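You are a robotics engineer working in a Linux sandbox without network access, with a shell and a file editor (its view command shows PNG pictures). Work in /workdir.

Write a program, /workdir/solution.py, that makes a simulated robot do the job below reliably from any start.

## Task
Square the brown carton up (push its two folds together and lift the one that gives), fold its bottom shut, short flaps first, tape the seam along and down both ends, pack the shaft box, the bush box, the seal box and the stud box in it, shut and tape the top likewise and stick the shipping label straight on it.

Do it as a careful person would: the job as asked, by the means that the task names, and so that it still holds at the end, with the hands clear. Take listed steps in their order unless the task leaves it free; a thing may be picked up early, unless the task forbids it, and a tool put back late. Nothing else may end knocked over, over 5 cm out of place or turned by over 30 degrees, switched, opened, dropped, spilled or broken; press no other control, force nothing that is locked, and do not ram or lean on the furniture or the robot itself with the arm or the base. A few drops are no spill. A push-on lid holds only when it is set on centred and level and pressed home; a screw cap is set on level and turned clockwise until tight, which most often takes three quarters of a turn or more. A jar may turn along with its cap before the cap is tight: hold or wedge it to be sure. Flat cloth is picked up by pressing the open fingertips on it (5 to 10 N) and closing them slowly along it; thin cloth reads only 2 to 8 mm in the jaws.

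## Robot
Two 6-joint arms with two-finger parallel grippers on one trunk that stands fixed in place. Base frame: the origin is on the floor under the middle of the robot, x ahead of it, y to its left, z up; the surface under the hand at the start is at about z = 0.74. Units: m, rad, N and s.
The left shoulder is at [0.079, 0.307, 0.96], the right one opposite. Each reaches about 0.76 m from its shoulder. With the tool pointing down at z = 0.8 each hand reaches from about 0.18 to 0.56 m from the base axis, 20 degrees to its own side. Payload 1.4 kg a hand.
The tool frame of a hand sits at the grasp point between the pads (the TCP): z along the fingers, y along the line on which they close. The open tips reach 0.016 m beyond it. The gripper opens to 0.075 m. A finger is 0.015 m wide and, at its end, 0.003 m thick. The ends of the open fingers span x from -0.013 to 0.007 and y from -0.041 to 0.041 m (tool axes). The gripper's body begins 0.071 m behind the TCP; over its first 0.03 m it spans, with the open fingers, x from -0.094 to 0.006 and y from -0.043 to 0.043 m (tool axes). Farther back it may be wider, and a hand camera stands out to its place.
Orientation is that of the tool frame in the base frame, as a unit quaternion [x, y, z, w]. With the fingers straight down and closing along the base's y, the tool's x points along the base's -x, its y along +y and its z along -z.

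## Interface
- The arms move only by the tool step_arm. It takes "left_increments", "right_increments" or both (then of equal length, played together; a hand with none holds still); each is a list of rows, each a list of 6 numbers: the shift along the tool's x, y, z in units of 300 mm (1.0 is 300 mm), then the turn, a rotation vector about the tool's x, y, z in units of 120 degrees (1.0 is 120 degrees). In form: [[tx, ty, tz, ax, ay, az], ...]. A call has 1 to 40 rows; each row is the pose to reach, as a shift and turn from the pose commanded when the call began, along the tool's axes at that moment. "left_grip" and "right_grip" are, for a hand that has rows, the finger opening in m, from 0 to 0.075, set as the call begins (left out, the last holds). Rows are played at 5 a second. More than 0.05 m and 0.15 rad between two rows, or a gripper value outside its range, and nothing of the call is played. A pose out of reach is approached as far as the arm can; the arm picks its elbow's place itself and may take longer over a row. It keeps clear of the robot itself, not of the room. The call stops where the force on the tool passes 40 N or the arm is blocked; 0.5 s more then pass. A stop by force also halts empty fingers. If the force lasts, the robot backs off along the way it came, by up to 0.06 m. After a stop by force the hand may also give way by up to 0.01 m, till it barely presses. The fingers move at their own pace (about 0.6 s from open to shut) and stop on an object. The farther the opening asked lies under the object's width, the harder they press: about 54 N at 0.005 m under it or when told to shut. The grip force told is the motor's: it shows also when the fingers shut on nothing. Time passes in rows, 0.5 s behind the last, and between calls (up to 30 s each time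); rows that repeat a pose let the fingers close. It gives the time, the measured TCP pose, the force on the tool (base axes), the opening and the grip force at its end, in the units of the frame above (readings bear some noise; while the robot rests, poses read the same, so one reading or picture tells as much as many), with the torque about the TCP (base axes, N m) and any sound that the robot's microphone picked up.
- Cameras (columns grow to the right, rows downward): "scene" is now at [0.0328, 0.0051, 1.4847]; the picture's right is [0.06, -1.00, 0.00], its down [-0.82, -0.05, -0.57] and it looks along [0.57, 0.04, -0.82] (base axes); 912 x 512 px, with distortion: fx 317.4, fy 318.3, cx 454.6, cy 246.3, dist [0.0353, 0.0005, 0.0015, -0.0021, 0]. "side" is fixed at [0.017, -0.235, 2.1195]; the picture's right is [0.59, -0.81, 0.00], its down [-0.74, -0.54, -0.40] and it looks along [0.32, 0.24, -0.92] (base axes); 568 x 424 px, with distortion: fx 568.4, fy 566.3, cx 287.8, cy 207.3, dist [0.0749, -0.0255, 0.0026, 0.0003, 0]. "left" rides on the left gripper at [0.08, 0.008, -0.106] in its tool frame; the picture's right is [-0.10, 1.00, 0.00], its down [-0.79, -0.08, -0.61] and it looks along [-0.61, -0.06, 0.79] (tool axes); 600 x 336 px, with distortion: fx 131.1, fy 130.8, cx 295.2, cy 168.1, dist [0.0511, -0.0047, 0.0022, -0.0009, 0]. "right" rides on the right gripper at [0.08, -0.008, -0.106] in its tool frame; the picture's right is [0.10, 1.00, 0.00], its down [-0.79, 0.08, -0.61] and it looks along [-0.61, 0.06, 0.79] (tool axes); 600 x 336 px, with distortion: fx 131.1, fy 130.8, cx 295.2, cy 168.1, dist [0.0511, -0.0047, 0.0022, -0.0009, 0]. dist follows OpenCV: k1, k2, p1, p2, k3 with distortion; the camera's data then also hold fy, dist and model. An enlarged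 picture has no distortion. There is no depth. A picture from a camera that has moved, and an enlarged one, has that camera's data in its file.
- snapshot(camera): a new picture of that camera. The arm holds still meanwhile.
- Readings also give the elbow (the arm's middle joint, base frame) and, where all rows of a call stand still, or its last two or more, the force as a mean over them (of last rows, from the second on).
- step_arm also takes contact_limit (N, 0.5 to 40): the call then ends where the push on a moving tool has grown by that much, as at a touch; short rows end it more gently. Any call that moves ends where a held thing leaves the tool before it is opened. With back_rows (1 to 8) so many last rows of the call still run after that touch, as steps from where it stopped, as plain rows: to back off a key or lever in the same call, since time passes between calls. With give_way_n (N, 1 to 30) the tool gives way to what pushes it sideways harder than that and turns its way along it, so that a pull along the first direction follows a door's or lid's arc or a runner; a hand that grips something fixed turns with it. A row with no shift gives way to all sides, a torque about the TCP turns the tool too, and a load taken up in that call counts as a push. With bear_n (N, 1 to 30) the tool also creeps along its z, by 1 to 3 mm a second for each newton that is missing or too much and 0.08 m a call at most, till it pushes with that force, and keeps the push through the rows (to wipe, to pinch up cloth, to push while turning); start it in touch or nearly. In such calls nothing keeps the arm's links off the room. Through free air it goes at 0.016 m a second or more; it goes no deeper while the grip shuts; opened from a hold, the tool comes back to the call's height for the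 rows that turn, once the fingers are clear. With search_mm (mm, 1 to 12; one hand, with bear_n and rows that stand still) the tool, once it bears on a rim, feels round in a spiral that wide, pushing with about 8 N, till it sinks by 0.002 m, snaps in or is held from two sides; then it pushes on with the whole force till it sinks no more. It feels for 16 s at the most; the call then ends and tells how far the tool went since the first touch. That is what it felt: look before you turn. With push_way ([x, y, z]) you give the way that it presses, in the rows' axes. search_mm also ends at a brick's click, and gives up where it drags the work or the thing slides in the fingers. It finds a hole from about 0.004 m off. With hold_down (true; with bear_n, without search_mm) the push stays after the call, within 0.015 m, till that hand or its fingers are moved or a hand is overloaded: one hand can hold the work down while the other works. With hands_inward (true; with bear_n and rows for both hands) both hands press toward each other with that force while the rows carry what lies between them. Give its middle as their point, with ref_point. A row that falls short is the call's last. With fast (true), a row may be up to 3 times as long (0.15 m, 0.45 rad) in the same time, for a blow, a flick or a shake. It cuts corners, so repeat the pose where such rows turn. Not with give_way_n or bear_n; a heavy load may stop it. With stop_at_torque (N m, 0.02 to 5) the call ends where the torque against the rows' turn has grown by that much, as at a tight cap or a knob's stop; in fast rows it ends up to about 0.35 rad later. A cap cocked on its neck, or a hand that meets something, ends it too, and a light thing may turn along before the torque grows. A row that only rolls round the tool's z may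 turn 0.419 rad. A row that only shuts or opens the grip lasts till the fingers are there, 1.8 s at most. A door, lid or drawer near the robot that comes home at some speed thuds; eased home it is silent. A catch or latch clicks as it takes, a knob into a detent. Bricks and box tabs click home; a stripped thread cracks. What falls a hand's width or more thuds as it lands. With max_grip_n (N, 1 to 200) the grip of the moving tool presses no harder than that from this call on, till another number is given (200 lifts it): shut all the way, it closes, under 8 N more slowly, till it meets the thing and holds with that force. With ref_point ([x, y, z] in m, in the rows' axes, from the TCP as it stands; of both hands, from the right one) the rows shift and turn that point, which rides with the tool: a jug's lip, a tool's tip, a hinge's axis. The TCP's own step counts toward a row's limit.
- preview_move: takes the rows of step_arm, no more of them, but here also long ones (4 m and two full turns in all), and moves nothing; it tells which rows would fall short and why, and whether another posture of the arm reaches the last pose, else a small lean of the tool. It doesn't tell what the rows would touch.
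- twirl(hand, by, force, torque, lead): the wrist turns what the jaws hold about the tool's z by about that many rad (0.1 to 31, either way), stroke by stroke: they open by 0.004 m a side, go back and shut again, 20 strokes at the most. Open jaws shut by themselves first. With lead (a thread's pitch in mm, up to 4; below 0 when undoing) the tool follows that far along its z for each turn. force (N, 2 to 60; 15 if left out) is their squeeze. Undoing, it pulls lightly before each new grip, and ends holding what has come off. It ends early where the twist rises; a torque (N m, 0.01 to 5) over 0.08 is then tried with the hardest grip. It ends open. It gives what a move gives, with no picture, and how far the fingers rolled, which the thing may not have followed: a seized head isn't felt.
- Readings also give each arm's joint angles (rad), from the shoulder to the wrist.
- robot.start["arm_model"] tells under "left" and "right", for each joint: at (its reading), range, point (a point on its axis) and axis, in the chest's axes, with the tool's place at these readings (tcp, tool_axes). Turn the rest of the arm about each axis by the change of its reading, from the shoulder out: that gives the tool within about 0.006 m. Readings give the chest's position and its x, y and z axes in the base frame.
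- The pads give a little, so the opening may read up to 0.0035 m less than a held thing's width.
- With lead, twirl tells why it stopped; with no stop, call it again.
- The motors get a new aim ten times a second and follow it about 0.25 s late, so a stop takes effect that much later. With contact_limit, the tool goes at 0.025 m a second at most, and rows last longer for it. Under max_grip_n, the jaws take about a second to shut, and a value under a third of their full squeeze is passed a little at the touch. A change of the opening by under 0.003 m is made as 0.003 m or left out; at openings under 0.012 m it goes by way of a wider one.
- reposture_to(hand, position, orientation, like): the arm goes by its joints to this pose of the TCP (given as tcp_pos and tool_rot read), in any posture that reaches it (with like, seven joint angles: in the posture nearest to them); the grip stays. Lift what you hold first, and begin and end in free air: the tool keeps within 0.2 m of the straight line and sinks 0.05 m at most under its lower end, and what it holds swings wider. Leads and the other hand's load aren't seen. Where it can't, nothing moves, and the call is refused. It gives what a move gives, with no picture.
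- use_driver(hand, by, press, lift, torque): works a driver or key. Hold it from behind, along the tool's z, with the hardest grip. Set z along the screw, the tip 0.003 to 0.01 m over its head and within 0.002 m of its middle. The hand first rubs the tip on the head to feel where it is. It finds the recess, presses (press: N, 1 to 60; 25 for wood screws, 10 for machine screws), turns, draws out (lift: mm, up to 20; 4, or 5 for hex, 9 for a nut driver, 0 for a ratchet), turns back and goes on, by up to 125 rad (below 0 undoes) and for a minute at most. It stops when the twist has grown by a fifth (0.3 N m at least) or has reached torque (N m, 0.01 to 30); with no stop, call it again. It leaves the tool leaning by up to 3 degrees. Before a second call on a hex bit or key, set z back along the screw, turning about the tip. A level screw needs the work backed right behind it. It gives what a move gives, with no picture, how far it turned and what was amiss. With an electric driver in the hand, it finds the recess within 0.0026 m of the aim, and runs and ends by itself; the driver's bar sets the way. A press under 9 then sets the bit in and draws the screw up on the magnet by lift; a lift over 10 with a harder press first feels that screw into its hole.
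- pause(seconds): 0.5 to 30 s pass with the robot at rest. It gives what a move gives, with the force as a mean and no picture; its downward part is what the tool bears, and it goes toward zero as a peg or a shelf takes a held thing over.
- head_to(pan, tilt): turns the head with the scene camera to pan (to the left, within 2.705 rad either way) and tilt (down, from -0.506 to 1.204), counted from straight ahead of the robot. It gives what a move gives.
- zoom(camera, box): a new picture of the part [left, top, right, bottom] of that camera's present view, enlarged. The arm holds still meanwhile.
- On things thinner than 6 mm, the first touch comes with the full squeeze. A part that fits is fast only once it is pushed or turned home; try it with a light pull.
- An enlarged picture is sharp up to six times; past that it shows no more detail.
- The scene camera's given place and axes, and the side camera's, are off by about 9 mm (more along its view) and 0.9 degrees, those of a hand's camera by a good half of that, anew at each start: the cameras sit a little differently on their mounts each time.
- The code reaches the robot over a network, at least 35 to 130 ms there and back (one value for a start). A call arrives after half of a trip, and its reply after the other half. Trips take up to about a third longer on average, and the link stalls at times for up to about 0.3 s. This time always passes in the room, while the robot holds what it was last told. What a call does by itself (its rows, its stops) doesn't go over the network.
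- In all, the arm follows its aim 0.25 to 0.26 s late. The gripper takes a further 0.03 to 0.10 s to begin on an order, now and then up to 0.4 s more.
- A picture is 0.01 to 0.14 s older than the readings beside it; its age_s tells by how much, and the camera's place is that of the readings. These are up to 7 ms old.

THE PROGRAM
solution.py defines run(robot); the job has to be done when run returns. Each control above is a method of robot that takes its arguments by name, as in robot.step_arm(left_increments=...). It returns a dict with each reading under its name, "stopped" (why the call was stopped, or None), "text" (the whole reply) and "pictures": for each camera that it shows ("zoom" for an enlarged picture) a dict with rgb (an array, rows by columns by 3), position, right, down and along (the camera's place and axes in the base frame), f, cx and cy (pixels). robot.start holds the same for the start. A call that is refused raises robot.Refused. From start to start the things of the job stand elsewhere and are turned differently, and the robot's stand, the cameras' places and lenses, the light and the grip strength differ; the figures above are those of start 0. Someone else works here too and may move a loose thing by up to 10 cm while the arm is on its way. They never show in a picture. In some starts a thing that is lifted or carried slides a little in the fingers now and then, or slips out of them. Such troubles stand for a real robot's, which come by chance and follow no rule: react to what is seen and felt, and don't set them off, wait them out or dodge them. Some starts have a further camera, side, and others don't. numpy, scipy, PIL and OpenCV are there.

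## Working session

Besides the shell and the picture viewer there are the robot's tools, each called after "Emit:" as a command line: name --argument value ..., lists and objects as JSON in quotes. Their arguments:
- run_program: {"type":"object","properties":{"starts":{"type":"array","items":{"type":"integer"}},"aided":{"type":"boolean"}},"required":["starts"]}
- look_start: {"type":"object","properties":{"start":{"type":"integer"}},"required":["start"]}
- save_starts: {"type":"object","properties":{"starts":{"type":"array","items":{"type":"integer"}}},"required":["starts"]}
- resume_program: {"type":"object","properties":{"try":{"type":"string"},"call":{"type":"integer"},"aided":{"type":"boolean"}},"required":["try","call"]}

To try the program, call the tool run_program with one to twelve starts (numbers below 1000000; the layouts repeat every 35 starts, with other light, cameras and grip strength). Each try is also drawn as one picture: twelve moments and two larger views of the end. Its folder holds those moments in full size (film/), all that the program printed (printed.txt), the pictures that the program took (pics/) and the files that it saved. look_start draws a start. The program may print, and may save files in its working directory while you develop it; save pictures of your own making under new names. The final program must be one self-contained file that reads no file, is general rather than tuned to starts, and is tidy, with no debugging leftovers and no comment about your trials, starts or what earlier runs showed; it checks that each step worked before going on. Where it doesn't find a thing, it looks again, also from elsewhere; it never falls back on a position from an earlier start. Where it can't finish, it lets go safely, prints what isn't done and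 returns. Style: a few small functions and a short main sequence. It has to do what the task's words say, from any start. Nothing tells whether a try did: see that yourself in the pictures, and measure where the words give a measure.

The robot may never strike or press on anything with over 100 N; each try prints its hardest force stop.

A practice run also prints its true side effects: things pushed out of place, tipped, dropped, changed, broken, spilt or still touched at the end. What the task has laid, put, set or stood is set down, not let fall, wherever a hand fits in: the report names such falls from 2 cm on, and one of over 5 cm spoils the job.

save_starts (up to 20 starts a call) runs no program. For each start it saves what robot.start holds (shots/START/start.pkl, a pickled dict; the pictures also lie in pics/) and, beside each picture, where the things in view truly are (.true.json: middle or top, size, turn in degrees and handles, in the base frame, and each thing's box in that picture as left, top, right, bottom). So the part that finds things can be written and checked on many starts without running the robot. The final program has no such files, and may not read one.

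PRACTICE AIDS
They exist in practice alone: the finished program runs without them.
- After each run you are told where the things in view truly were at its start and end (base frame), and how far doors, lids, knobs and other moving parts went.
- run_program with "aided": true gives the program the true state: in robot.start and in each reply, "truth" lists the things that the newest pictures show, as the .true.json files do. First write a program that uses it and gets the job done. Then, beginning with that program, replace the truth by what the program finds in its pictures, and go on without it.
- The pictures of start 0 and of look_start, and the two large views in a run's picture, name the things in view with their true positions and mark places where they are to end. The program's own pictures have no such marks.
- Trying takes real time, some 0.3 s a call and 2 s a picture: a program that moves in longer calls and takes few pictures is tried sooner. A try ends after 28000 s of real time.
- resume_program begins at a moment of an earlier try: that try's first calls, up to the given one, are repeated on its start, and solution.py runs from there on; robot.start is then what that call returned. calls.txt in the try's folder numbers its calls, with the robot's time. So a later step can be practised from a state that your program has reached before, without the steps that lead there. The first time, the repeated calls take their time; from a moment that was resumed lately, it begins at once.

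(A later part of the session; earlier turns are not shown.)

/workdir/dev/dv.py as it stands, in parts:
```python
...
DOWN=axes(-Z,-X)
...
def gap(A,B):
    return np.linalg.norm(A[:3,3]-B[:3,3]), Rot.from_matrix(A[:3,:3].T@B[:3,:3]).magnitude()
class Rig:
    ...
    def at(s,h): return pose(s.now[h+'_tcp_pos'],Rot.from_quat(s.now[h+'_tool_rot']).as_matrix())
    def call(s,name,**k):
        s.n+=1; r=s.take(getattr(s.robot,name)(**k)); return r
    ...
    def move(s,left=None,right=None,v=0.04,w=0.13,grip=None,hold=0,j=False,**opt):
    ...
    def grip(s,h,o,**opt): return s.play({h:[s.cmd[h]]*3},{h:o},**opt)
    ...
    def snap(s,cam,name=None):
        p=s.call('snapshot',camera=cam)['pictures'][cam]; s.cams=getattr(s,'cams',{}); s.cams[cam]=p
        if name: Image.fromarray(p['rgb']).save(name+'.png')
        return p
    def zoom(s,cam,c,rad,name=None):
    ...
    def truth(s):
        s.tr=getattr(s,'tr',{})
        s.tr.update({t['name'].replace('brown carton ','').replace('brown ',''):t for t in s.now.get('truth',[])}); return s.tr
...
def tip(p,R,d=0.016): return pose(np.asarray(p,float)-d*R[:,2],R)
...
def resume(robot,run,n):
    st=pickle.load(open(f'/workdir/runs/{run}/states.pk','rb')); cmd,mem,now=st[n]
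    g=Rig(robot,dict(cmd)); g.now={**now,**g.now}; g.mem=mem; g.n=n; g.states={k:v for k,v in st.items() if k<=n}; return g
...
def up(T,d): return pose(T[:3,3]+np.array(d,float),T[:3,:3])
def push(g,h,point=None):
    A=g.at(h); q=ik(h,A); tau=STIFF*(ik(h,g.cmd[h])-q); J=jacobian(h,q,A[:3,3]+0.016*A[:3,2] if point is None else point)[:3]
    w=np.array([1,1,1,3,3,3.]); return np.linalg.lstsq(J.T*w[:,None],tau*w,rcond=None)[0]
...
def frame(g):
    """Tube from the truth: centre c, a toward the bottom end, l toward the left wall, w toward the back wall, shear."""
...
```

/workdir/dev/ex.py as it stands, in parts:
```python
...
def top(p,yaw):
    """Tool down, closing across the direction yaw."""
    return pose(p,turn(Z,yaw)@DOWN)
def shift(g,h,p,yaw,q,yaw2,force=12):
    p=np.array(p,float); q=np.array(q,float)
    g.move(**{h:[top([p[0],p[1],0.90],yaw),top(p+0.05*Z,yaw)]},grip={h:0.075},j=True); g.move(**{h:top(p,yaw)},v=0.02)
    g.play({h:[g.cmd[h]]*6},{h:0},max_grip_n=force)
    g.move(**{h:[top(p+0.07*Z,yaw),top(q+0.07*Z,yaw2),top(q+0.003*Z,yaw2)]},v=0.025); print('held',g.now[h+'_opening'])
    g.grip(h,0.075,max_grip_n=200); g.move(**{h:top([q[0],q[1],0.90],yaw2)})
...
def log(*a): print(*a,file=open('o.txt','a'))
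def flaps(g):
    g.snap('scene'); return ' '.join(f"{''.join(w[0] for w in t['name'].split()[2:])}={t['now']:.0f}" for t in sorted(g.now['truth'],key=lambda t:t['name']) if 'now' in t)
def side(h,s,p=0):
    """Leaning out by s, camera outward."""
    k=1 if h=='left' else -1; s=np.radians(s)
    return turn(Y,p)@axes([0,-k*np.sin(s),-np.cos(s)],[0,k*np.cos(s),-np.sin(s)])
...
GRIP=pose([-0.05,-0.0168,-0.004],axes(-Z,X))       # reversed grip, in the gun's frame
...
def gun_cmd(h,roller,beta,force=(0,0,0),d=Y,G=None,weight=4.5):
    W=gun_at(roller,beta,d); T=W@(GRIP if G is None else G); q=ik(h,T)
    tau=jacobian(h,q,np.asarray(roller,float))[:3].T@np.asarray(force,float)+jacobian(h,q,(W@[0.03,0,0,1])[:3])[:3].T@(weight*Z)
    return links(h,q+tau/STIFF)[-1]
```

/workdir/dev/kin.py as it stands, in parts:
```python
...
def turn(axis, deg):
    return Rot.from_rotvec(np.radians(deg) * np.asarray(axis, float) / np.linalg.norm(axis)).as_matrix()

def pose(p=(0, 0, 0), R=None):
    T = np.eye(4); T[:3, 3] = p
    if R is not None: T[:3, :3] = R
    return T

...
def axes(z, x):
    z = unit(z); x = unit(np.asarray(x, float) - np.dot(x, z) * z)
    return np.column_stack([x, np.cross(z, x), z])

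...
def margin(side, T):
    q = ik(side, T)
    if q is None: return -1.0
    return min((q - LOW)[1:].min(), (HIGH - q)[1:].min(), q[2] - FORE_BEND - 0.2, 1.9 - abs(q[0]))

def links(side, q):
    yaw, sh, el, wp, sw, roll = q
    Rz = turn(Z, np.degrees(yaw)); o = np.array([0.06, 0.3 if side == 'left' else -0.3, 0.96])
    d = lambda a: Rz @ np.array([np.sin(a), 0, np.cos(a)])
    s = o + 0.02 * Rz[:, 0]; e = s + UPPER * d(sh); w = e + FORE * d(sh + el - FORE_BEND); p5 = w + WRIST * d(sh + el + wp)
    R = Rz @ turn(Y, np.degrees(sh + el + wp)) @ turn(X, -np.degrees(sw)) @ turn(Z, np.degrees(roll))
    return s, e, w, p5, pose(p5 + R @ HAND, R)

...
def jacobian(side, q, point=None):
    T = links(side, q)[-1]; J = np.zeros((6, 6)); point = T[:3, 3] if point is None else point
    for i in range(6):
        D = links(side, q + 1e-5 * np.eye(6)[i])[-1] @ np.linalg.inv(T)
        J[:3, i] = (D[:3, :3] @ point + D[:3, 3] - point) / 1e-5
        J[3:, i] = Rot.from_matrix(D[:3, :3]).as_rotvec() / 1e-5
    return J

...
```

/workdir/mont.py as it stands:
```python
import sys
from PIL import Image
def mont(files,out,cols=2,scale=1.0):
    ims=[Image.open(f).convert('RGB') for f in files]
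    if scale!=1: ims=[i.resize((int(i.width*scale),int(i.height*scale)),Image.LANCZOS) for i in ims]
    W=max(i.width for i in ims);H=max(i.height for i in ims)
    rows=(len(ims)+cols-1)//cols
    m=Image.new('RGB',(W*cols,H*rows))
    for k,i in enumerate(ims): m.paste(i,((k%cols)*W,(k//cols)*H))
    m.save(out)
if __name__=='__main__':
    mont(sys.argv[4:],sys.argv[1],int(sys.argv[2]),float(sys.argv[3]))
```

View /workdir/v/a.png

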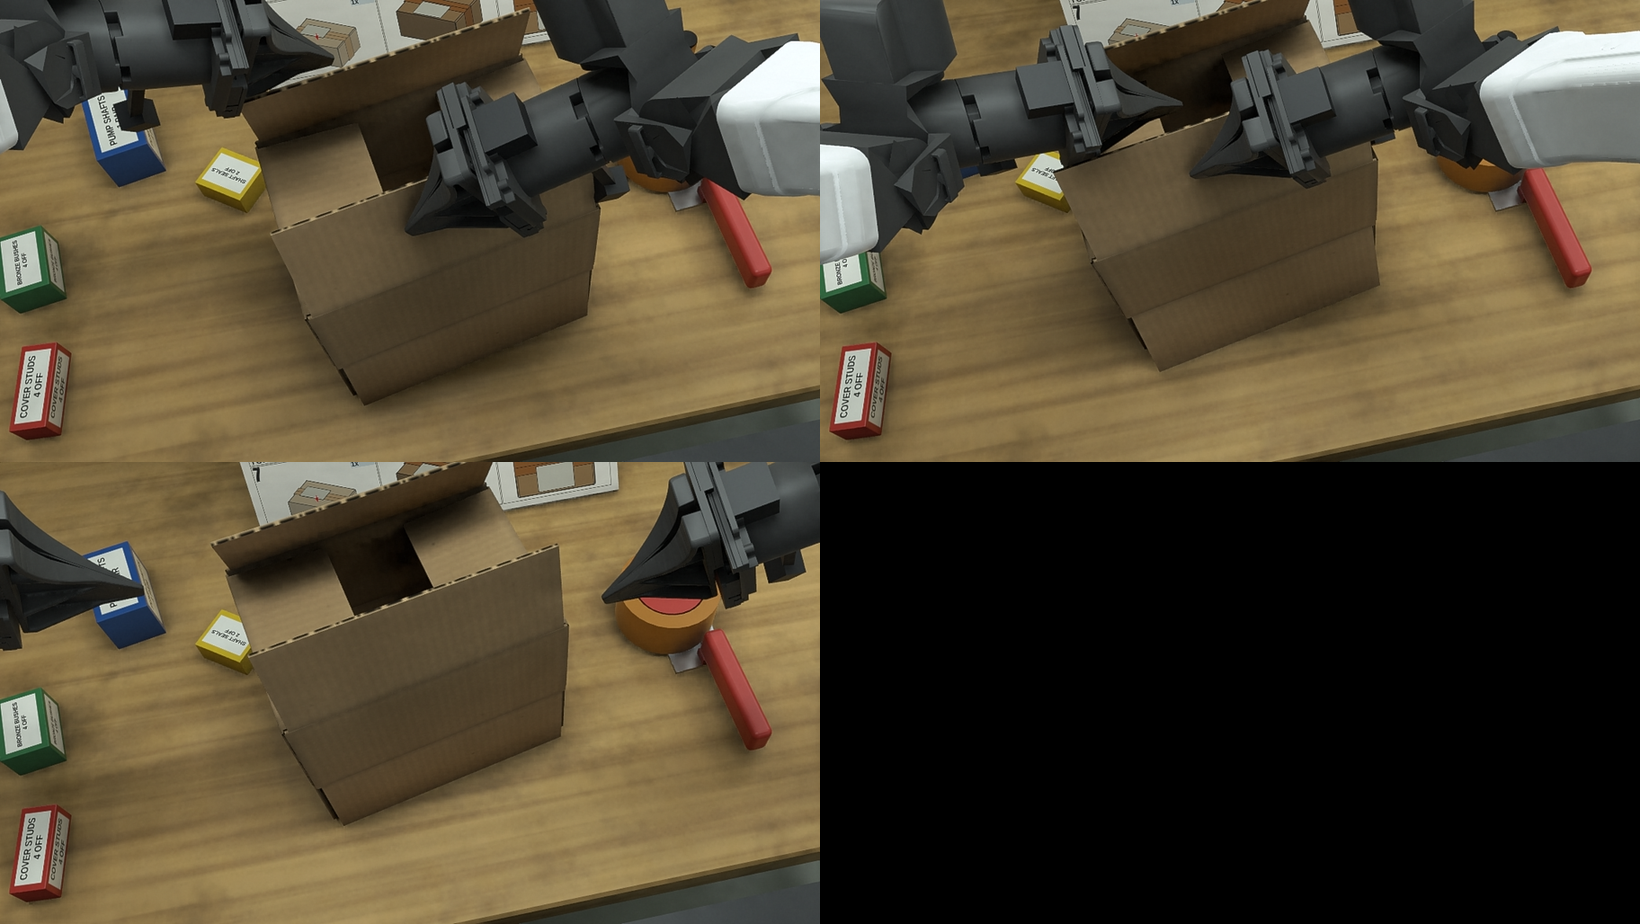

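```bash
cd /workdir; python3 - <<'E'
import sys; sys.path.insert(0,'/workdir/dev')
from ex import *
for c in ([0.40,0.027,0.9265],[0.45,-0.05,0.9265],[0.45,-0.05,0.842]):
  c=np.array(c); print(c)
  for cam in (1,-1):
    for gam in (10,20,30,40):
        out=[]
        for f in (0,30,60,90):
            u=turn(Y,-f)@Z; z=-np.cos(np.radians(gam))*Y-np.sin(np.radians(gam))*u
            T=pose(c+[0.087,0.115,0]+0.06*u,axes(z,cam*u)); out.append(float(round(margin('left',T),2)))
        print('  far',cam,gam,out,ik('left',T))
  for az in (0,30,50):
    for el in (15,30,45):
        out=[]
        for f in (-20,0,30,60,90):
            u=turn(Y,f)@Z; R=turn(Z,az)@turn(Y,el-90)@DOWN
            out.append(float(round(margin('right',tip(c+[-0.087,0.0,0]+0.066*u,R)),2)))
        print('  near',az,el,out)
E
```

```text
[0.4    0.027  0.9265]
  far 1 10 [0.14, 0.13, 0.11, 0.1] [ 0.0354  0.7451  2.1908 -1.3651 -1.4317 -1.5708]
  far 1 20 [0.32, 0.3, 0.28, 0.08] [ 0.0382  0.6958  2.3272 -1.4521 -1.2599 -1.5708]
  far 1 30 [0.42, 0.48, 0.47, -0.0] [ 0.0252  0.6541  2.4568 -1.5402 -1.0724 -1.5708]
  far 1 40 [0.36, 0.48, 0.48, -0.09] [-0.0077  0.6225  2.5762 -1.6279 -0.865  -1.5708]
  far -1 10 [0.14, 0.14, 0.14, -0.09] [-0.006   0.6235  2.5719 -1.6246 -1.3903  1.5708]
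  far -1 20 [0.32, 0.34, 0.37, -0.17] [-0.062   0.6033  2.6769 -1.7094 -1.1597  1.5708]
  far -1 30 [0.35, 0.55, 0.49, -0.25] [-0.1451  0.5951  2.7613 -1.7856 -0.9021  1.5708]
  far -1 40 [0.28, 0.7, 0.46, -0.31] [-0.2542  0.5954  2.8186 -1.8432 -0.6184  1.5708]
  near 0 15 [0.29, 0.33, 0.4, 0.45, 0.47]
  near 0 30 [0.55, 0.58, 0.63, 0.67, 0.68]
  near 0 45 [0.57, 0.6, 0.68, 0.81, 0.91]
  near 30 15 [0.56, 0.59, 0.62, 0.61, 0.57]
  near 30 30 [0.74, 0.81, 0.9, 0.88, 0.82]
  near 30 45 [0.81, 0.87, 0.96, 1.01, 1.03]
  near 50 15 [0.47, 0.52, 0.56, 0.57, 0.53]
  near 50 30 [0.75, 0.81, 0.85, 0.84, 0.78]
  near 50 45 [0.92, 0.98, 1.05, 1.11, 1.1]
[ 0.45   -0.05    0.9265]
  far 1 10 [-0.17, 0.03, 0.25, 0.29] [-0.1461  0.8518  1.9246 -1.2056 -1.2502 -1.5708]
  far 1 20 [0.12, 0.19, 0.32, 0.24] [-0.1571  0.7909  2.0731 -1.2932 -1.0646 -1.5708]
  far 1 30 [0.21, 0.25, 0.35, 0.16] [-0.1832  0.7391  2.2067 -1.3751 -0.864  -1.5708]
  far 1 40 [0.24, 0.26, 0.35, 0.09] [-0.2266  0.6974  2.3224 -1.449  -0.6461 -1.5708]
  far -1 10 [0.2, 0.28, 0.34, 0.09] [-0.2246  0.6988  2.3184 -1.4464 -1.1717  1.5708]
  far -1 20 [0.36, 0.47, 0.56, 0.03] [-0.2859  0.6676  2.4127 -1.5095 -0.9359  1.5708]
  far -1 30 [0.4, 0.67, 0.71, -0.02] [-0.3647  0.6473  2.4803 -1.5568 -0.6825  1.5708]
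  far -1 40 [0.07, 0.87, 0.72, -0.05] [-0.4568  0.6372  2.5169 -1.5833 -0.4159  1.5708]
  near 0 15 [0.47, 0.53, 0.61, 0.67, 0.68]
  near 0 30 [0.69, 0.73, 0.79, 0.84, 0.85]
  near 0 45 [0.78, 0.81, 0.88, 0.99, 1.04]
  near 30 15 [0.41, 0.47, 0.52, 0.52, 0.49]
  near 30 30 [0.7, 0.76, 0.8, 0.79, 0.74]
  near 30 45 [1.01, 1.05, 1.1, 1.12, 1.05]
  near 50 15 [0.4, 0.47, 0.54, 0.56, 0.53]
  near 50 30 [0.69, 0.76, 0.82, 0.83, 0.77]
  near 50 45 [1.0, 1.04, 1.07, 1.15, 1.08]
[ 0.45  -0.05   0.842]
  far 1 10 [-0.17, 0.03, 0.25, 0.15] [-0.1461  1.1321  1.8282 -1.3895 -1.2502 -1.5708]
  far 1 20 [0.12, 0.19, 0.32, 0.04] [-0.1571  1.0915  1.9747 -1.4954 -1.0646 -1.5708]
  far 1 30 [0.21, 0.25, 0.35, -0.06] [-0.1832  1.0628  2.1046 -1.5965 -0.864  -1.5708]
  far 1 40 [0.24, 0.26, 0.35, -0.15] [-0.2266  1.0456  2.2152 -1.69   -0.6461 -1.5708]
  far -1 10 [0.2, 0.28, 0.34, -0.15] [-0.2246  1.0461  2.2114 -1.6867 -1.1717  1.5708]
  far -1 20 [0.36, 0.47, 0.47, -0.23] [-0.2859  1.0386  2.3002 -1.768  -0.9359  1.5708]
  far -1 30 [0.53, 0.67, 0.52, -0.29] [-0.3647  1.0377  2.3629 -1.8299 -0.6825  1.5708]
  far -1 40 [0.57, 0.87, 0.58, -0.33] [-0.4568  1.0392  2.3964 -1.8648 -0.4159  1.5708]
  near 0 15 [0.47, 0.53, 0.57, 0.6, 0.55]
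  near 0 30 [0.69, 0.73, 0.79, 0.8, 0.78]
  near 0 45 [0.92, 0.96, 1.0, 1.03, 1.02]
  near 30 15 [0.21, 0.27, 0.35, 0.4, 0.26]
  near 30 30 [0.45, 0.51, 0.58, 0.61, 0.6]
  near 30 45 [0.74, 0.8, 0.88, 0.9, 0.87]
  near 50 15 [0.19, 0.27, 0.37, 0.44, 0.32]
  near 50 30 [0.44, 0.51, 0.6, 0.64, 0.64]
  near 50 45 [0.73, 0.81, 0.89, 0.93, 0.9]
```

```bash
cd /workdir; cat > solution.py <<'E'
import sys; sys.path.insert(0,'/workdir/dev')
from ex import *
def run(robot):
    g=resume(robot,'042_start31',146); g.snap('scene')
    f=frame(g); c=f['c']; C=np.r_[c[:2],c[2]+0.0505]; Rz=turn(Z,2)
    def L(th,back=0,gam=18):
        u=turn(Y,-th)@Z; z=-np.cos(np.radians(gam))*Y-np.sin(np.radians(gam))*u
        return pose(C+Rz@([0.087,0.113+back,0]+0.06*u),Rz@axes(z,u))
    def R(th,out=0.003):
        u=turn(Y,th)@Z; n=turn(Y,th)@-X
        return tip(C+Rz@([-0.087,0.0,0]+0.064*u+out*n),turn(Z,30)@turn(Y,np.interp(th,[0,90],[15,45])-90)@DOWN)
    g.move(left=[up(g.cmd['left'],[0,0.05,0.0])],right=up(g.cmd['right'],[0,-0.05,0]))
    g.move(left=L(0,0.07),right=up(R(0,0.04),[0,-0.15,0]),j=True,grip={'left':0.075}); g.move(left=L(0),right=R(0,0.03)); g.zoom('scene',c,0.25,'a0'); g.grip('left',0); log(flaps(g),g.now['left_opening'])
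    for a0,a1 in ((0,10),(10,30),(30,60),(60,80),(80,88)):
        ts=np.linspace(a0,a1,5); g.move(left=[L(t) for t in ts],right=[R(t) for t in ts],v=0.02); s=flaps(g); f=frame(g)
        log(a1,g.n,s,push(g,'left').round(1),push(g,'right').round(1),f['c'],np.degrees(np.arctan2(-f['l'][0],f['l'][1])).round(1))
        if a1 in(30,88): g.zoom('scene',c,0.2,'a%d'%a1)
    g.call('pause',seconds=30); log(flaps(g))
    ts=np.linspace(88,50,5); g.move(left=[L(t) for t in ts],right=[R(t) for t in ts],v=0.02); g.grip('left',0.04)
    g.move(left=L(50,0.07),right=[R(40),R(40,0.05)]); log(g.n,flaps(g)); g.zoom('scene',c,0.2,'b')
    g.end()
E
```

```text
(no output)
```

Emit:
resume_program --try "042_start31" --call 146 --aided true

```text
start 31: the program ran to its end; ended at 632 s after 26 calls; force stops 0; side effects: none; picture: runs/051_start31/film.png
truly, at the start (base frame, m): brown carton middle [0.357, 0.168, 0.742], turned -90.0 degrees; shaft box middle [0.648, 0.315, 0.765], turned 13.0 degrees; brown carton inside top [0.313, 0.167, 0.828], turned -90.0 degrees; bush box middle [0.5, 0.406, 0.757], turned 10.0 degrees; seal box middle [0.57, 0.203, 0.753], turned 54.0 degrees; stud box middle [0.367, 0.39, 0.754], turned -4.0 degrees; shipping label middle [0.3, -0.462, 0.815], turned -118.0 degrees; brown carton back bottom flap middle [0.265, -0.003, 0.752], turned to 0.0 degrees (shut 90.0, open 0.0); brown carton back wall middle [0.359, -0.002, 0.752], turned to 178.0 degrees (shut 90.0, open 0.0); brown carton left bottom flap middle [0.267, 0.202, 0.749], turned to 0.0 degrees (shut 90.0, open 0.0); brown carton left wall middle [0.357, 0.203, 0.749], turned to 2.0 degrees (shut 90.0, open 0.0); brown carton back top flap middle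 [0.452, -0.001, 0.752], turned to 0.0 degrees (shut 90.0, open 0.0); brown carton front bottom flap middle [0.264, 0.167, 0.742], turned to 0.0 degrees (shut 90.0, open 0.0); brown carton left top flap middle [0.447, 0.204, 0.749], turned to 0.0 degrees (shut 90.0, open 0.0); brown carton front top flap middle [0.451, 0.168, 0.742], turned to 0.0 degrees (shut 90.0, open 0.0); red tape gun middle [0.48, -0.273, 0.769], turned 5.0 degrees
truly, at the end (base frame, m): brown carton middle [0.365, 0.023, 0.876], turned -77.0 degrees; shaft box middle [0.648, 0.315, 0.765], turned 13.0 degrees; brown carton inside top [0.45, 0.043, 0.921], turned -77.0 degrees; bush box middle [0.5, 0.406, 0.757], turned 10.0 degrees; seal box middle [0.57, 0.203, 0.753], turned 54.0 degrees; stud box middle [0.366, 0.389, 0.754], turned -4.0 degrees; shipping label middle [0.3, -0.462, 0.815], turned -118.0 degrees; brown carton front bottom flap middle [0.366, 0.023, 0.97], turned to 1.4 degrees (shut 90.0, open 0.0); brown carton left bottom flap middle [0.431, 0.118, 0.921], turned to 92.6 degrees (shut 90.0, open 0.0); brown carton left wall middle [0.422, 0.16, 0.876], turned to 88.8 degrees (shut 90.0, open 0.0); brown carton back bottom flap middle [0.503, 0.052, 0.955], turned to 49.4 degrees (shut 90.0, open 0.0); brown carton right bottom flap middle [0.469, -0.035, 0.919], turned to 95.6 degrees (shut 90.0, open 0.0); brown carton left top flap middle [0.422, 0.16, 0.787], turned to 0.3 degrees (shut 90.0, open 0.0); brown carton back wall middle [0.535, 0.06, 0.876], turned to 91.2 degrees (shut 90.0, open 0.0); brown carton front top flap middle [0.365, 0.023, 0.783], turned to -0.1 degrees (shut 90.0, open 0.0); brown carton right wall middle [0.478, -0.077, 0.876], turned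 to 88.8 degrees (shut 90.0, open 0.0)
truly, parts that move: brown carton back bottom flap turns from 90 (shut) to 0 (open) degrees: 0 at the start, -1.4 to 84.1 on the way, 49.4 at the end; brown carton back wall turns from 90 (shut) to 0 (open) degrees: 178 at the start, 90.2 to 178 on the way, 91.2 at the end; brown carton left bottom flap turns from 90 (shut) to 0 (open) degrees: 0 at the start, 0 to 93 on the way, 92.6 at the end; brown carton left wall turns from 90 (shut) to 0 (open) degrees: 2 at the start, 2 to 89.8 on the way, 88.8 at the end; brown carton back top flap turns from 90 (shut) to 0 (open) degrees: 0 at the start, 0 to 0 on the way, 0 at the end; brown carton front bottom flap turns from 90 (shut) to 0 (open) degrees: 0 at the start, -1.4 to 8.9 on the way, 1.4 at the end; brown carton left top flap turns from 90 (shut) to 0 (open) degrees: 0 at the start, 0 to 0.3 on the way, 0.3 at the end; brown carton front top flap turns from 90 (shut) to 0 (open) degrees: 0 at the start, -1.9 to 0.2 on the way, -0.1 at the end
```

```bash
cd /workdir; rm -f v/a.png; R=$(ls -d runs/* | tail -1); echo $R; cat $R/o.txt; python3 mont.py v/a.png 2 0.8 $R/{a0,a30,a88,b}.png
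```

```text
runs/051_start31
bbf=-1 bw=92 fbf=-1 ftf=0 lbf=93 ltf=0 lw=88 rbf=96 rw=88 0.0026
10 155 bbf=8 bw=92 fbf=5 ftf=0 lbf=93 ltf=0 lw=88 rbf=96 rw=88 [-1.8  0.5 -0.4] [ 1.5 -0.5  0.3] [0.4052 0.0302 0.8767] 1.9
30 157 bbf=28 bw=92 fbf=8 ftf=-0 lbf=93 ltf=0 lw=88 rbf=96 rw=88 [-3.1 -0.8 -0.9] [ 4.9  0.4 -0.6] [0.415  0.0333 0.8767] 4.3
60 160 bbf=58 bw=92 fbf=3 ftf=-1 lbf=93 ltf=0 lw=88 rbf=96 rw=88 [-4.7 -1.4 -1.7] [4.9 0.2 0.5] [0.4348 0.037  0.8776] 7.7
80 162 bbf=78 bw=92 fbf=6 ftf=-2 lbf=93 ltf=0 lw=88 rbf=96 rw=88 [-6.2 -1.2 -0.8] [ 5.3  1.4 -2.6] [0.4487 0.0394 0.876 ] 9.8
88 164 bbf=84 bw=92 fbf=9 ftf=-2 lbf=93 ltf=0 lw=88 rbf=96 rw=88 [-6.3 -1.2 -0.7] [ 5.8  1.9 -4.1] [0.451  0.0401 0.876 ] 10.3
bbf=84 bw=92 fbf=9 ftf=-2 lbf=93 ltf=0 lw=88 rbf=96 rw=88
170 bbf=49 bw=91 fbf=1 ftf=-0 lbf=93 ltf=0 lw=89 rbf=96 rw=89
```

View /workdir/v/a.png

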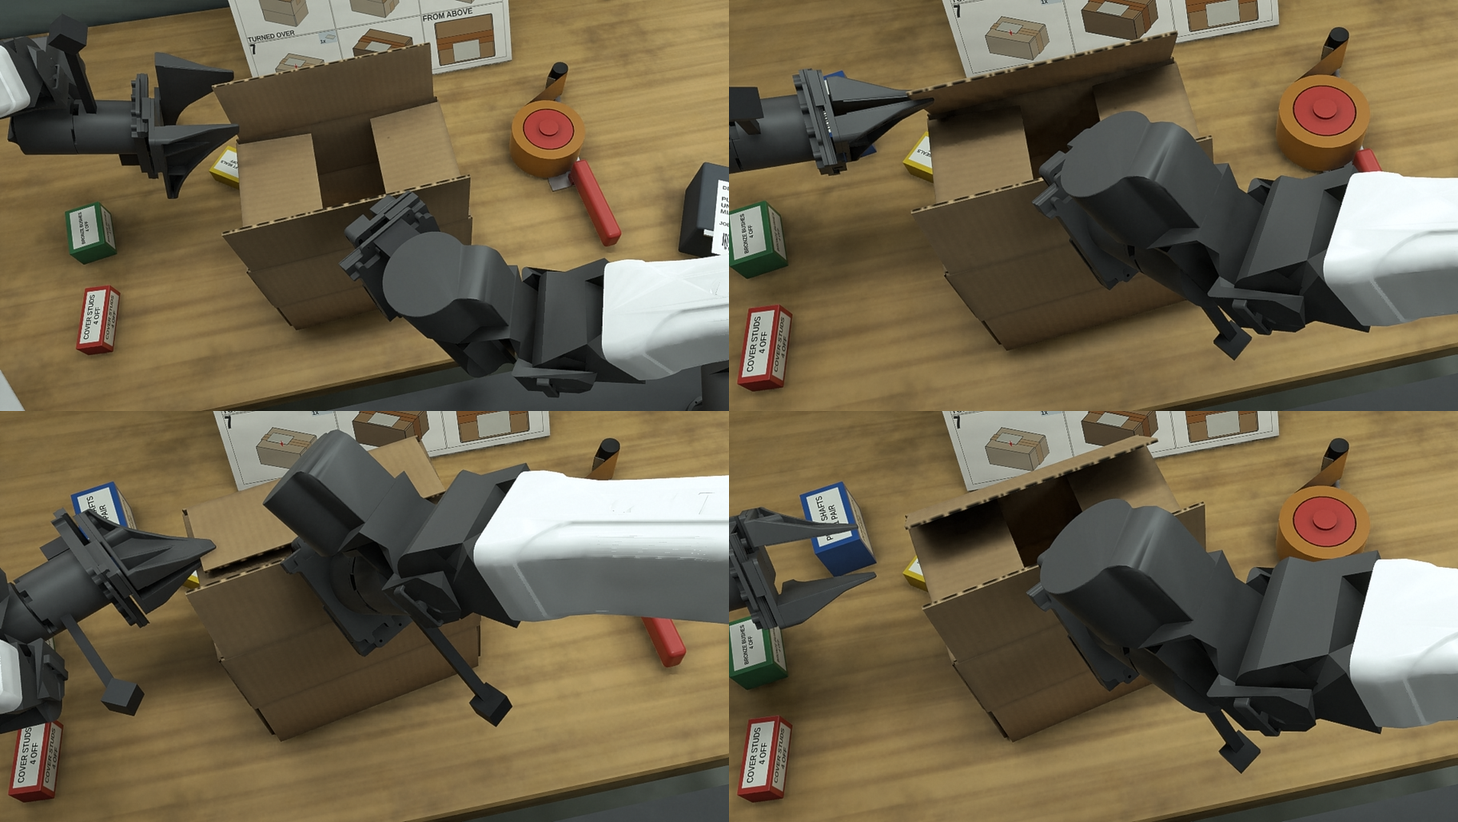

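```bash
cd /workdir; cat >> dev/ex.py <<'E'
def track(g,goals,cap=12,tries=1,tol=0.004,gain=1.0,**opt):
    """Go through the poses, letting the commands lead by what the arms lag, up to cap newtons."""
    lead=g.mem.setdefault('lead',{})
    for k in range(len(next(iter(goals.values())))):
        for n in range(tries):
            q={h:ik(h,p[k]) for h,p in goals.items()}
            r=g.move(**{h:links(h,q[h]+lead.get(h,0))[-1] for h in q},v=0.02,**opt)
            worst=0
            for h in q:
                e=q[h]-ik(h,g.at(h)); worst=max(worst,gap(g.at(h),goals[h][k])[0]); d=lead.get(h,0)+gain*e
                J=jacobian(h,q[h])[:3]; f=np.linalg.norm(np.linalg.lstsq(J.T*np.array([1,1,1,3,3,3.])[:,None],STIFF*d*np.array([1,1,1,3,3,3.]),rcond=None)[0])
                lead[h]=d*min(1,cap/max(f,1e-6))
            if worst<tol: break
    return worst
E
python3 - <<'E'
s=open('/workdir/solution.py').read()
s=s.replace("ts=np.linspace(a0,a1,5); g.move(left=[L(t) for t in ts],right=[R(t) for t in ts],v=0.02); s=","ts=np.linspace(a0,a1,4)[1:]; w=track(g,dict(left=[L(t) for t in ts],right=[R(t) for t in ts]),tries=2); log(round(w,4)); s=").replace("0.064*u","0.072*u").replace("f=frame(g); c=f['c']; C","g.mem={}; f=frame(g); c=f['c']; C")
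open('/workdir/solution.py','w').write(s)
E
```

```text
(no output)
```

Emit:
resume_program --try "042_start31" --call 146 --aided true

```text
start 31: the program ran to its end; ended at 642 s after 43 calls; force stops 0; side effects: none; picture: runs/052_start31/film.png
truly, at the start (base frame, m): brown carton middle [0.357, 0.168, 0.742], turned -90.0 degrees; shaft box middle [0.648, 0.315, 0.765], turned 13.0 degrees; brown carton inside top [0.313, 0.167, 0.828], turned -90.0 degrees; bush box middle [0.5, 0.406, 0.757], turned 10.0 degrees; seal box middle [0.57, 0.203, 0.753], turned 54.0 degrees; stud box middle [0.367, 0.39, 0.754], turned -4.0 degrees; shipping label middle [0.3, -0.462, 0.815], turned -118.0 degrees; brown carton back bottom flap middle [0.265, -0.003, 0.752], turned to 0.0 degrees (shut 90.0, open 0.0); brown carton back wall middle [0.359, -0.002, 0.752], turned to 178.0 degrees (shut 90.0, open 0.0); brown carton left bottom flap middle [0.267, 0.202, 0.749], turned to 0.0 degrees (shut 90.0, open 0.0); brown carton left wall middle [0.357, 0.203, 0.749], turned to 2.0 degrees (shut 90.0, open 0.0); brown carton back top flap middle [0.452, -0.001, 0.752], turned to 0.0 degrees (shut 90.0, open 0.0); brown carton front bottom flap middle [0.264, 0.167, 0.742], turned to 0.0 degrees (shut 90.0, open 0.0); brown carton left top flap middle [0.447, 0.204, 0.749], turned to 0.0 degrees (shut 90.0, open 0.0); brown carton front top flap middle [0.451, 0.168, 0.742], turned to 0.0 degrees (shut 90.0, open 0.0); red tape gun middle [0.48, -0.273, 0.769], turned 5.0 degrees
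truly, at the end (base frame, m): brown carton middle [0.314, 0.022, 0.876], turned -87.0 degrees; shaft box middle [0.648, 0.315, 0.765], turned 13.0 degrees; brown carton inside top [0.401, 0.026, 0.921], turned -87.0 degrees; bush box middle [0.5, 0.406, 0.757], turned 10.0 degrees; seal box middle [0.57, 0.203, 0.753], turned 54.0 degrees; stud box middle [0.366, 0.389, 0.754], turned -4.0 degrees; shipping label middle [0.3, -0.462, 0.815], turned -118.0 degrees; brown carton front bottom flap middle [0.349, 0.023, 0.953], turned to 53.7 degrees (shut 90.0, open 0.0); brown carton left wall middle [0.395, 0.147, 0.876], turned to 89.5 degrees (shut 90.0, open 0.0); brown carton left bottom flap middle [0.397, 0.104, 0.921], turned to 92.9 degrees (shut 90.0, open 0.0); brown carton right bottom flap middle [0.405, -0.054, 0.919], turned to 95.8 degrees (shut 90.0, open 0.0); brown carton back bottom flap middle [0.455, 0.027, 0.955], turned to 49.0 degrees (shut 90.0, open 0.0); brown carton right wall middle [0.407, -0.097, 0.876], turned to 89.5 degrees (shut 90.0, open 0.0); brown carton left top flap middle [0.395, 0.147, 0.787], turned to 0.3 degrees (shut 90.0, open 0.0); brown carton back wall middle [0.488, 0.029, 0.876], turned to 90.5 degrees (shut 90.0, open 0.0); brown carton front top flap middle [0.315, 0.022, 0.783], turned to 1.9 degrees (shut 90.0, open 0.0)
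truly, parts that move: brown carton back bottom flap turns from 90 (shut) to 0 (open) degrees: 0 at the start, -1.4 to 84.8 on the way, 49 at the end; brown carton back wall turns from 90 (shut) to 0 (open) degrees: 178 at the start, 90 to 178 on the way, 90.5 at the end; brown carton left bottom flap turns from 90 (shut) to 0 (open) degrees: 0 at the start, 0 to 98 on the way, 92.9 at the end; brown carton left wall turns from 90 (shut) to 0 (open) degrees: 2 at the start, 2 to 90 on the way, 89.5 at the end; brown carton back top flap turns from 90 (shut) to 0 (open) degrees: 0 at the start, 0 to 0 on the way, 0 at the end; brown carton front bottom flap turns from 90 (shut) to 0 (open) degrees: 0 at the start, -1.4 to 90.6 on the way, 53.7 at the end; brown carton left top flap turns from 90 (shut) to 0 (open) degrees: 0 at the start, 0 to 0.3 on the way, 0.3 at the end; brown carton front top flap turns from 90 (shut) to 0 (open) degrees: 0 at the start, -0.5 to 7 on the way, 1.9 at the end
```

```bash
cd /workdir; rm -f v/a.png; R=$(ls -d runs/* | tail -1); echo $R; cat $R/o.txt; python3 mont.py v/a.png 2 0.7 $R/{a88,b}.png
```

```text
runs/052_start31
bbf=-1 bw=92 fbf=-1 ftf=0 lbf=93 ltf=0 lw=88 rbf=96 rw=88 0.0026
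0.0028
10 158 bbf=9 bw=92 fbf=8 ftf=0 lbf=93 ltf=0 lw=88 rbf=96 rw=88 [-1.9  0.1 -0.2] [ 3.  -0.4 -0.1] [0.4049 0.0306 0.877 ] 2.6
0.004
30 163 bbf=30 bw=92 fbf=26 ftf=0 lbf=93 ltf=0 lw=88 rbf=96 rw=88 [-6.4 -0.5 -1.9] [ 7.6  0.6 -3. ] [0.4089 0.0311 0.876 ] 3.3
0.0039
60 168 bbf=60 bw=91 fbf=64 ftf=0 lbf=93 ltf=0 lw=89 rbf=96 rw=89 [-6.8 -1.5 -4.4] [ 6.7 -1.1 -3.8] [0.4109 0.029  0.876 ] 3.7
0.0084
80 174 bbf=80 bw=90 fbf=90 ftf=7 lbf=93 ltf=0 lw=90 rbf=96 rw=90 [-4.  -0.7 -8. ] [ 0.4 -0.  -3.3] [0.3953 0.0249 0.876 ] 1.4
0.0088
88 181 bbf=85 bw=90 fbf=91 ftf=5 lbf=98 ltf=0 lw=90 rbf=96 rw=90 [  3.1   0.2 -12.5] [ 0.5  0.2 -8.4] [0.398 0.025 0.876] 1.5
bbf=85 bw=90 fbf=91 ftf=4 lbf=98 ltf=0 lw=90 rbf=96 rw=90
187 bbf=49 bw=90 fbf=54 ftf=2 lbf=93 ltf=0 lw=90 rbf=96 rw=90
```

View /workdir/v/a.png

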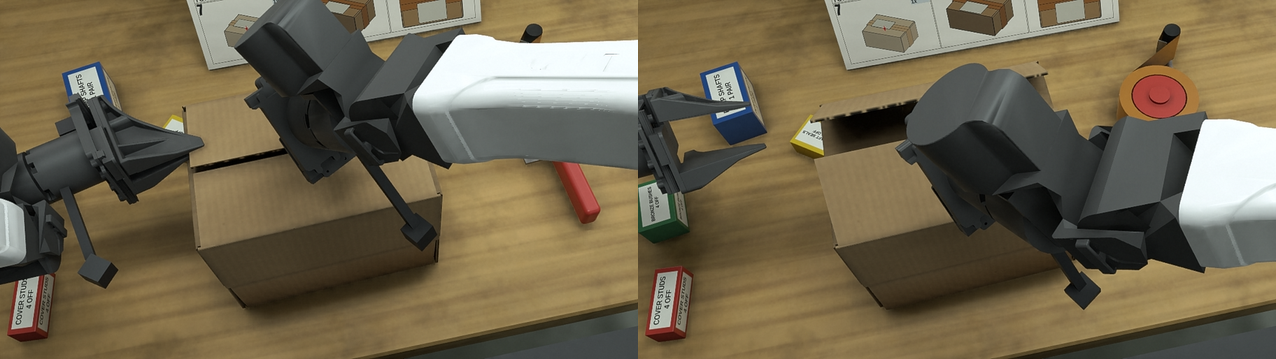

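```bash
cd /workdir
cat > solution.py <<'E'
import sys; sys.path.insert(0,'/workdir/dev')
from ex import *
def gun(g):
    g.snap('scene'); return [{k:v for k,v in t.items() if k not in('box','size')} for t in g.now['truth'] if 'tape' in t['name']]
def run(robot):
    g=resume(robot,'052_start31',187); g.mem={}; C=np.array([0.401,0.026,0.930])
    g.move(left=up(g.cmd['left'],[0,0.03,0.0]),right=up(g.cmd['right'],[-0.02,-0.2,0.0]))
    g.move(left=tip(C+[0,0.2,0.08],side('left',65)),right=top([0.35,-0.28,0.95],0),j=True,grip={'left':0.055}); g.snap('scene')
    t=g.truth()['red tape gun']
    h=np.array([*t['centre'][:2],0.765])+turn(Z,t['yaw'])@[-0.05,-0.0168,0]; q=np.array([0.46,-0.26,0.765])
    shift(g,'right',h,t['yaw'],q,-90,200)
    g.move(right=[top(q+0.12*Z,0),top(q+0.12*Z,90),top(q+0.05*Z,90)]); g.move(right=top(q,90),v=0.02); g.grip('right',0)
    g.move(right=top(q+0.25*Z,90),v=0.02)
    p=np.array([0.404,-0.097-0.0145,0.875]); 
    g.move(right=gun_cmd('right',p-0.04*Y,0),j=True)
    P=C+[0,0.07,0]; RL=turn(Z,3)@side('left',65)
    g.move(left=[tip(P+0.075*Z,RL),tip(P+0.05*Z,RL)])
    track(g,dict(left=[tip(P+z*Z,RL) for z in (0.04,0.03,0.02,0.01,0.004,-0.004)]),cap=15,tries=2); log(flaps(g),push(g,'left'))
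    log('SAVE',g.n,gun(g),(g.at('right')@np.linalg.inv(GRIP))[:3]); g.zoom('scene',C,0.25,'a'); g.zoom('side',C,0.25,'b'); g.snap('right','c'); g.snap('left','d')
    g.end()
E
python3 - <<'E'
import sys; sys.path.insert(0,'/workdir/dev')
from ex import *
C=np.array([0.401,0.026,0.930]);p=np.array([0.404,-0.097-0.0145,0.875])
print(margin('left',tip(C+[0,0.2,0.08],side('left',65))),margin('left',tip(C+[0,0.07,0.075],side('left',65))),margin('right',top([0.46,-0.26,1.015],90)))
for r,b in ((p-0.04*Y,0),(p,0),(p+0.06*Z,0),(p+[0,0.02,0.07],-20),(p+[0,0.12,0.07],-30),(p+[0,0.25,0.07],-42),(p+[0,0.28,0.0],-42)): print(margin('right',gun_cmd('right',r,b)))
E
```

```text
-0.18724691498748358 0.4302876150770254 -0.10524222398709249
0.46135063798309695
0.5268094416480547
0.730197367212809
0.5791160942758395
0.3939836456775132Traceback (most recent call last):
  File "<stdin>", line 5, in <module>
  File "/workdir/dev/ex.py", line 65, in gun_cmd
    tau=jacobian(h,q,np.asarray(roller,float))[:3].T@np.asarray(force,float)+jacobian(h,q,(W@[0.03,0,0,1])[:3])[:3].T@(weight*Z)
        ~~~~~~~~^^^^^^^^^^^^^^^^^^^^^^^^^^^^^^
  File "/workdir/dev/kin.py", line 59, in jacobian
    T = links(side, q)[-1]; J = np.zeros((6, 6)); point = T[:3, 3] if point is None else point
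        ~~~~~^^^^^^^^^
  File "/workdir/dev/kin.py", line 50, in links
    yaw, sh, el, wp, sw, roll = q
    ^^^^^^^^^^^^^^^^^^^^^^^^^
TypeError: cannot unpack non-iterable NoneType object
```

```bash
cd /workdir; sed -i "s/tip(C+\[0,0.2,0.08\],side('left',65))/tip(C+[0,0.15,0.075],side('left',62))/; s/q+0.25\*Z/q+0.2*Z/" solution.py; python3 - <<'E'
import sys; sys.path.insert(0,'/workdir/dev')
from ex import *
C=np.array([0.401,0.026,0.930])
print(margin('left',tip(C+[0,0.15,0.075],side('left',62))))
E
```

```text
0.15394492607929133
```

Emit:
resume_program --try "052_start31" --call 187 --aided true

```text
start 31: the program ran to its end; ended at 691 s after 34 calls; force stops 0; side effects: spares carton back bottom is still touched; spares carton front bottom is still touched; sp gun is still touched; picture: runs/053_start31/film.png
truly, at the start (base frame, m): brown carton middle [0.357, 0.168, 0.742], turned -90.0 degrees; shaft box middle [0.648, 0.315, 0.765], turned 13.0 degrees; brown carton inside top [0.313, 0.167, 0.828], turned -90.0 degrees; bush box middle [0.5, 0.406, 0.757], turned 10.0 degrees; seal box middle [0.57, 0.203, 0.753], turned 54.0 degrees; stud box middle [0.367, 0.39, 0.754], turned -4.0 degrees; shipping label middle [0.3, -0.462, 0.815], turned -118.0 degrees; brown carton back bottom flap middle [0.265, -0.003, 0.752], turned to 0.0 degrees (shut 90.0, open 0.0); brown carton back wall middle [0.359, -0.002, 0.752], turned to 178.0 degrees (shut 90.0, open 0.0); brown carton left bottom flap middle [0.267, 0.202, 0.749], turned to 0.0 degrees (shut 90.0, open 0.0); brown carton left wall middle [0.357, 0.203, 0.749], turned to 2.0 degrees (shut 90.0, open 0.0); brown carton back top flap middle [0.452, -0.001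, 0.752], turned to 0.0 degrees (shut 90.0, open 0.0); brown carton front bottom flap middle [0.264, 0.167, 0.742], turned to 0.0 degrees (shut 90.0, open 0.0); brown carton left top flap middle [0.447, 0.204, 0.749], turned to 0.0 degrees (shut 90.0, open 0.0); brown carton front top flap middle [0.451, 0.168, 0.742], turned to 0.0 degrees (shut 90.0, open 0.0); red tape gun middle [0.48, -0.273, 0.769], turned 5.0 degrees
truly, at the end (base frame, m): brown carton middle [0.314, 0.022, 0.876], turned -87.0 degrees; shaft box middle [0.648, 0.315, 0.765], turned 13.0 degrees; brown carton inside top [0.401, 0.026, 0.921], turned -87.0 degrees; bush box middle [0.5, 0.406, 0.757], turned 10.0 degrees; seal box middle [0.57, 0.203, 0.753], turned 54.0 degrees; stud box middle [0.366, 0.389, 0.754], turned -4.0 degrees; shipping label middle [0.3, -0.462, 0.815], turned -118.0 degrees; brown carton left bottom flap middle [0.397, 0.104, 0.921], turned to 92.9 degrees (shut 90.0, open 0.0); brown carton left wall middle [0.395, 0.147, 0.876], turned to 89.5 degrees (shut 90.0, open 0.0); red tape gun middle [0.411, -0.203, 1.004], turned -121.0 degrees; brown carton back bottom flap middle [0.445, 0.026, 0.927], turned to 90.5 degrees (shut 90.0, open 0.0); brown carton front bottom flap middle [0.357, 0.024, 0.927], turned to 90.4 degrees (shut 90.0, open 0.0); brown carton back wall middle [0.488, 0.029, 0.876], turned to 90.5 degrees (shut 90.0, open 0.0); brown carton left top flap middle [0.395, 0.147, 0.787], turned to 0.3 degrees (shut 90.0, open 0.0); brown carton right bottom flap middle [0.405, -0.054, 0.919], turned to 95.8 degrees (shut 90.0, open 0.0); brown carton front top flap middle [0.316, 0.022, 0.783], turned to 1.7 degrees (shut 90.0, open 0.0)
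truly, parts that move: brown carton back bottom flap turns from 90 (shut) to 0 (open) degrees: 0 at the start, -1.4 to 90.5 on the way, 90.5 at the end; brown carton back wall turns from 90 (shut) to 0 (open) degrees: 178 at the start, 90 to 178 on the way, 90.5 at the end; brown carton left bottom flap turns from 90 (shut) to 0 (open) degrees: 0 at the start, 0 to 98 on the way, 92.9 at the end; brown carton left wall turns from 90 (shut) to 0 (open) degrees: 2 at the start, 2 to 90 on the way, 89.5 at the end; brown carton back top flap turns from 90 (shut) to 0 (open) degrees: 0 at the start, 0 to 1.3 on the way, 1.3 at the end; brown carton front bottom flap turns from 90 (shut) to 0 (open) degrees: 0 at the start, -1.4 to 90.6 on the way, 90.4 at the end; brown carton left top flap turns from 90 (shut) to 0 (open) degrees: 0 at the start, 0 to 0.3 on the way, 0.3 at the end; brown carton front top flap turns from 90 (shut) to 0 (open) degrees: 0 at the start, -0.5 to 7 on the way, 1.7 at the end
held 0.0217
```

```bash
cd /workdir; rm -f v/a.png; R=$(ls -d runs/* | tail -1); echo $R; cat $R/o.txt; python3 mont.py v/a.png 2 0.9 $R/{a,b,c,d}.png
```

```text
runs/053_start31
bbf=90 btf=1 bw=90 fbf=90 lbf=93 ltf=0 lw=90 rbf=96 [  0.5634  -1.0802 -11.5736]
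SAVE 215 [{'name': 'red tape gun', 'centre': [0.411, -0.203, 1.004], 'yaw': -121.0, 'tilt': 89, 'foot_top_z': [0.848, 1.161], 'handles': [[0.413, -0.182, 1.097]]}] [[ 0.0085  0.0028 -1.      0.406 ]
 [ 0.0028 -1.     -0.0028 -0.1994]
 [-1.     -0.0028 -0.0085  1.0178]]
```

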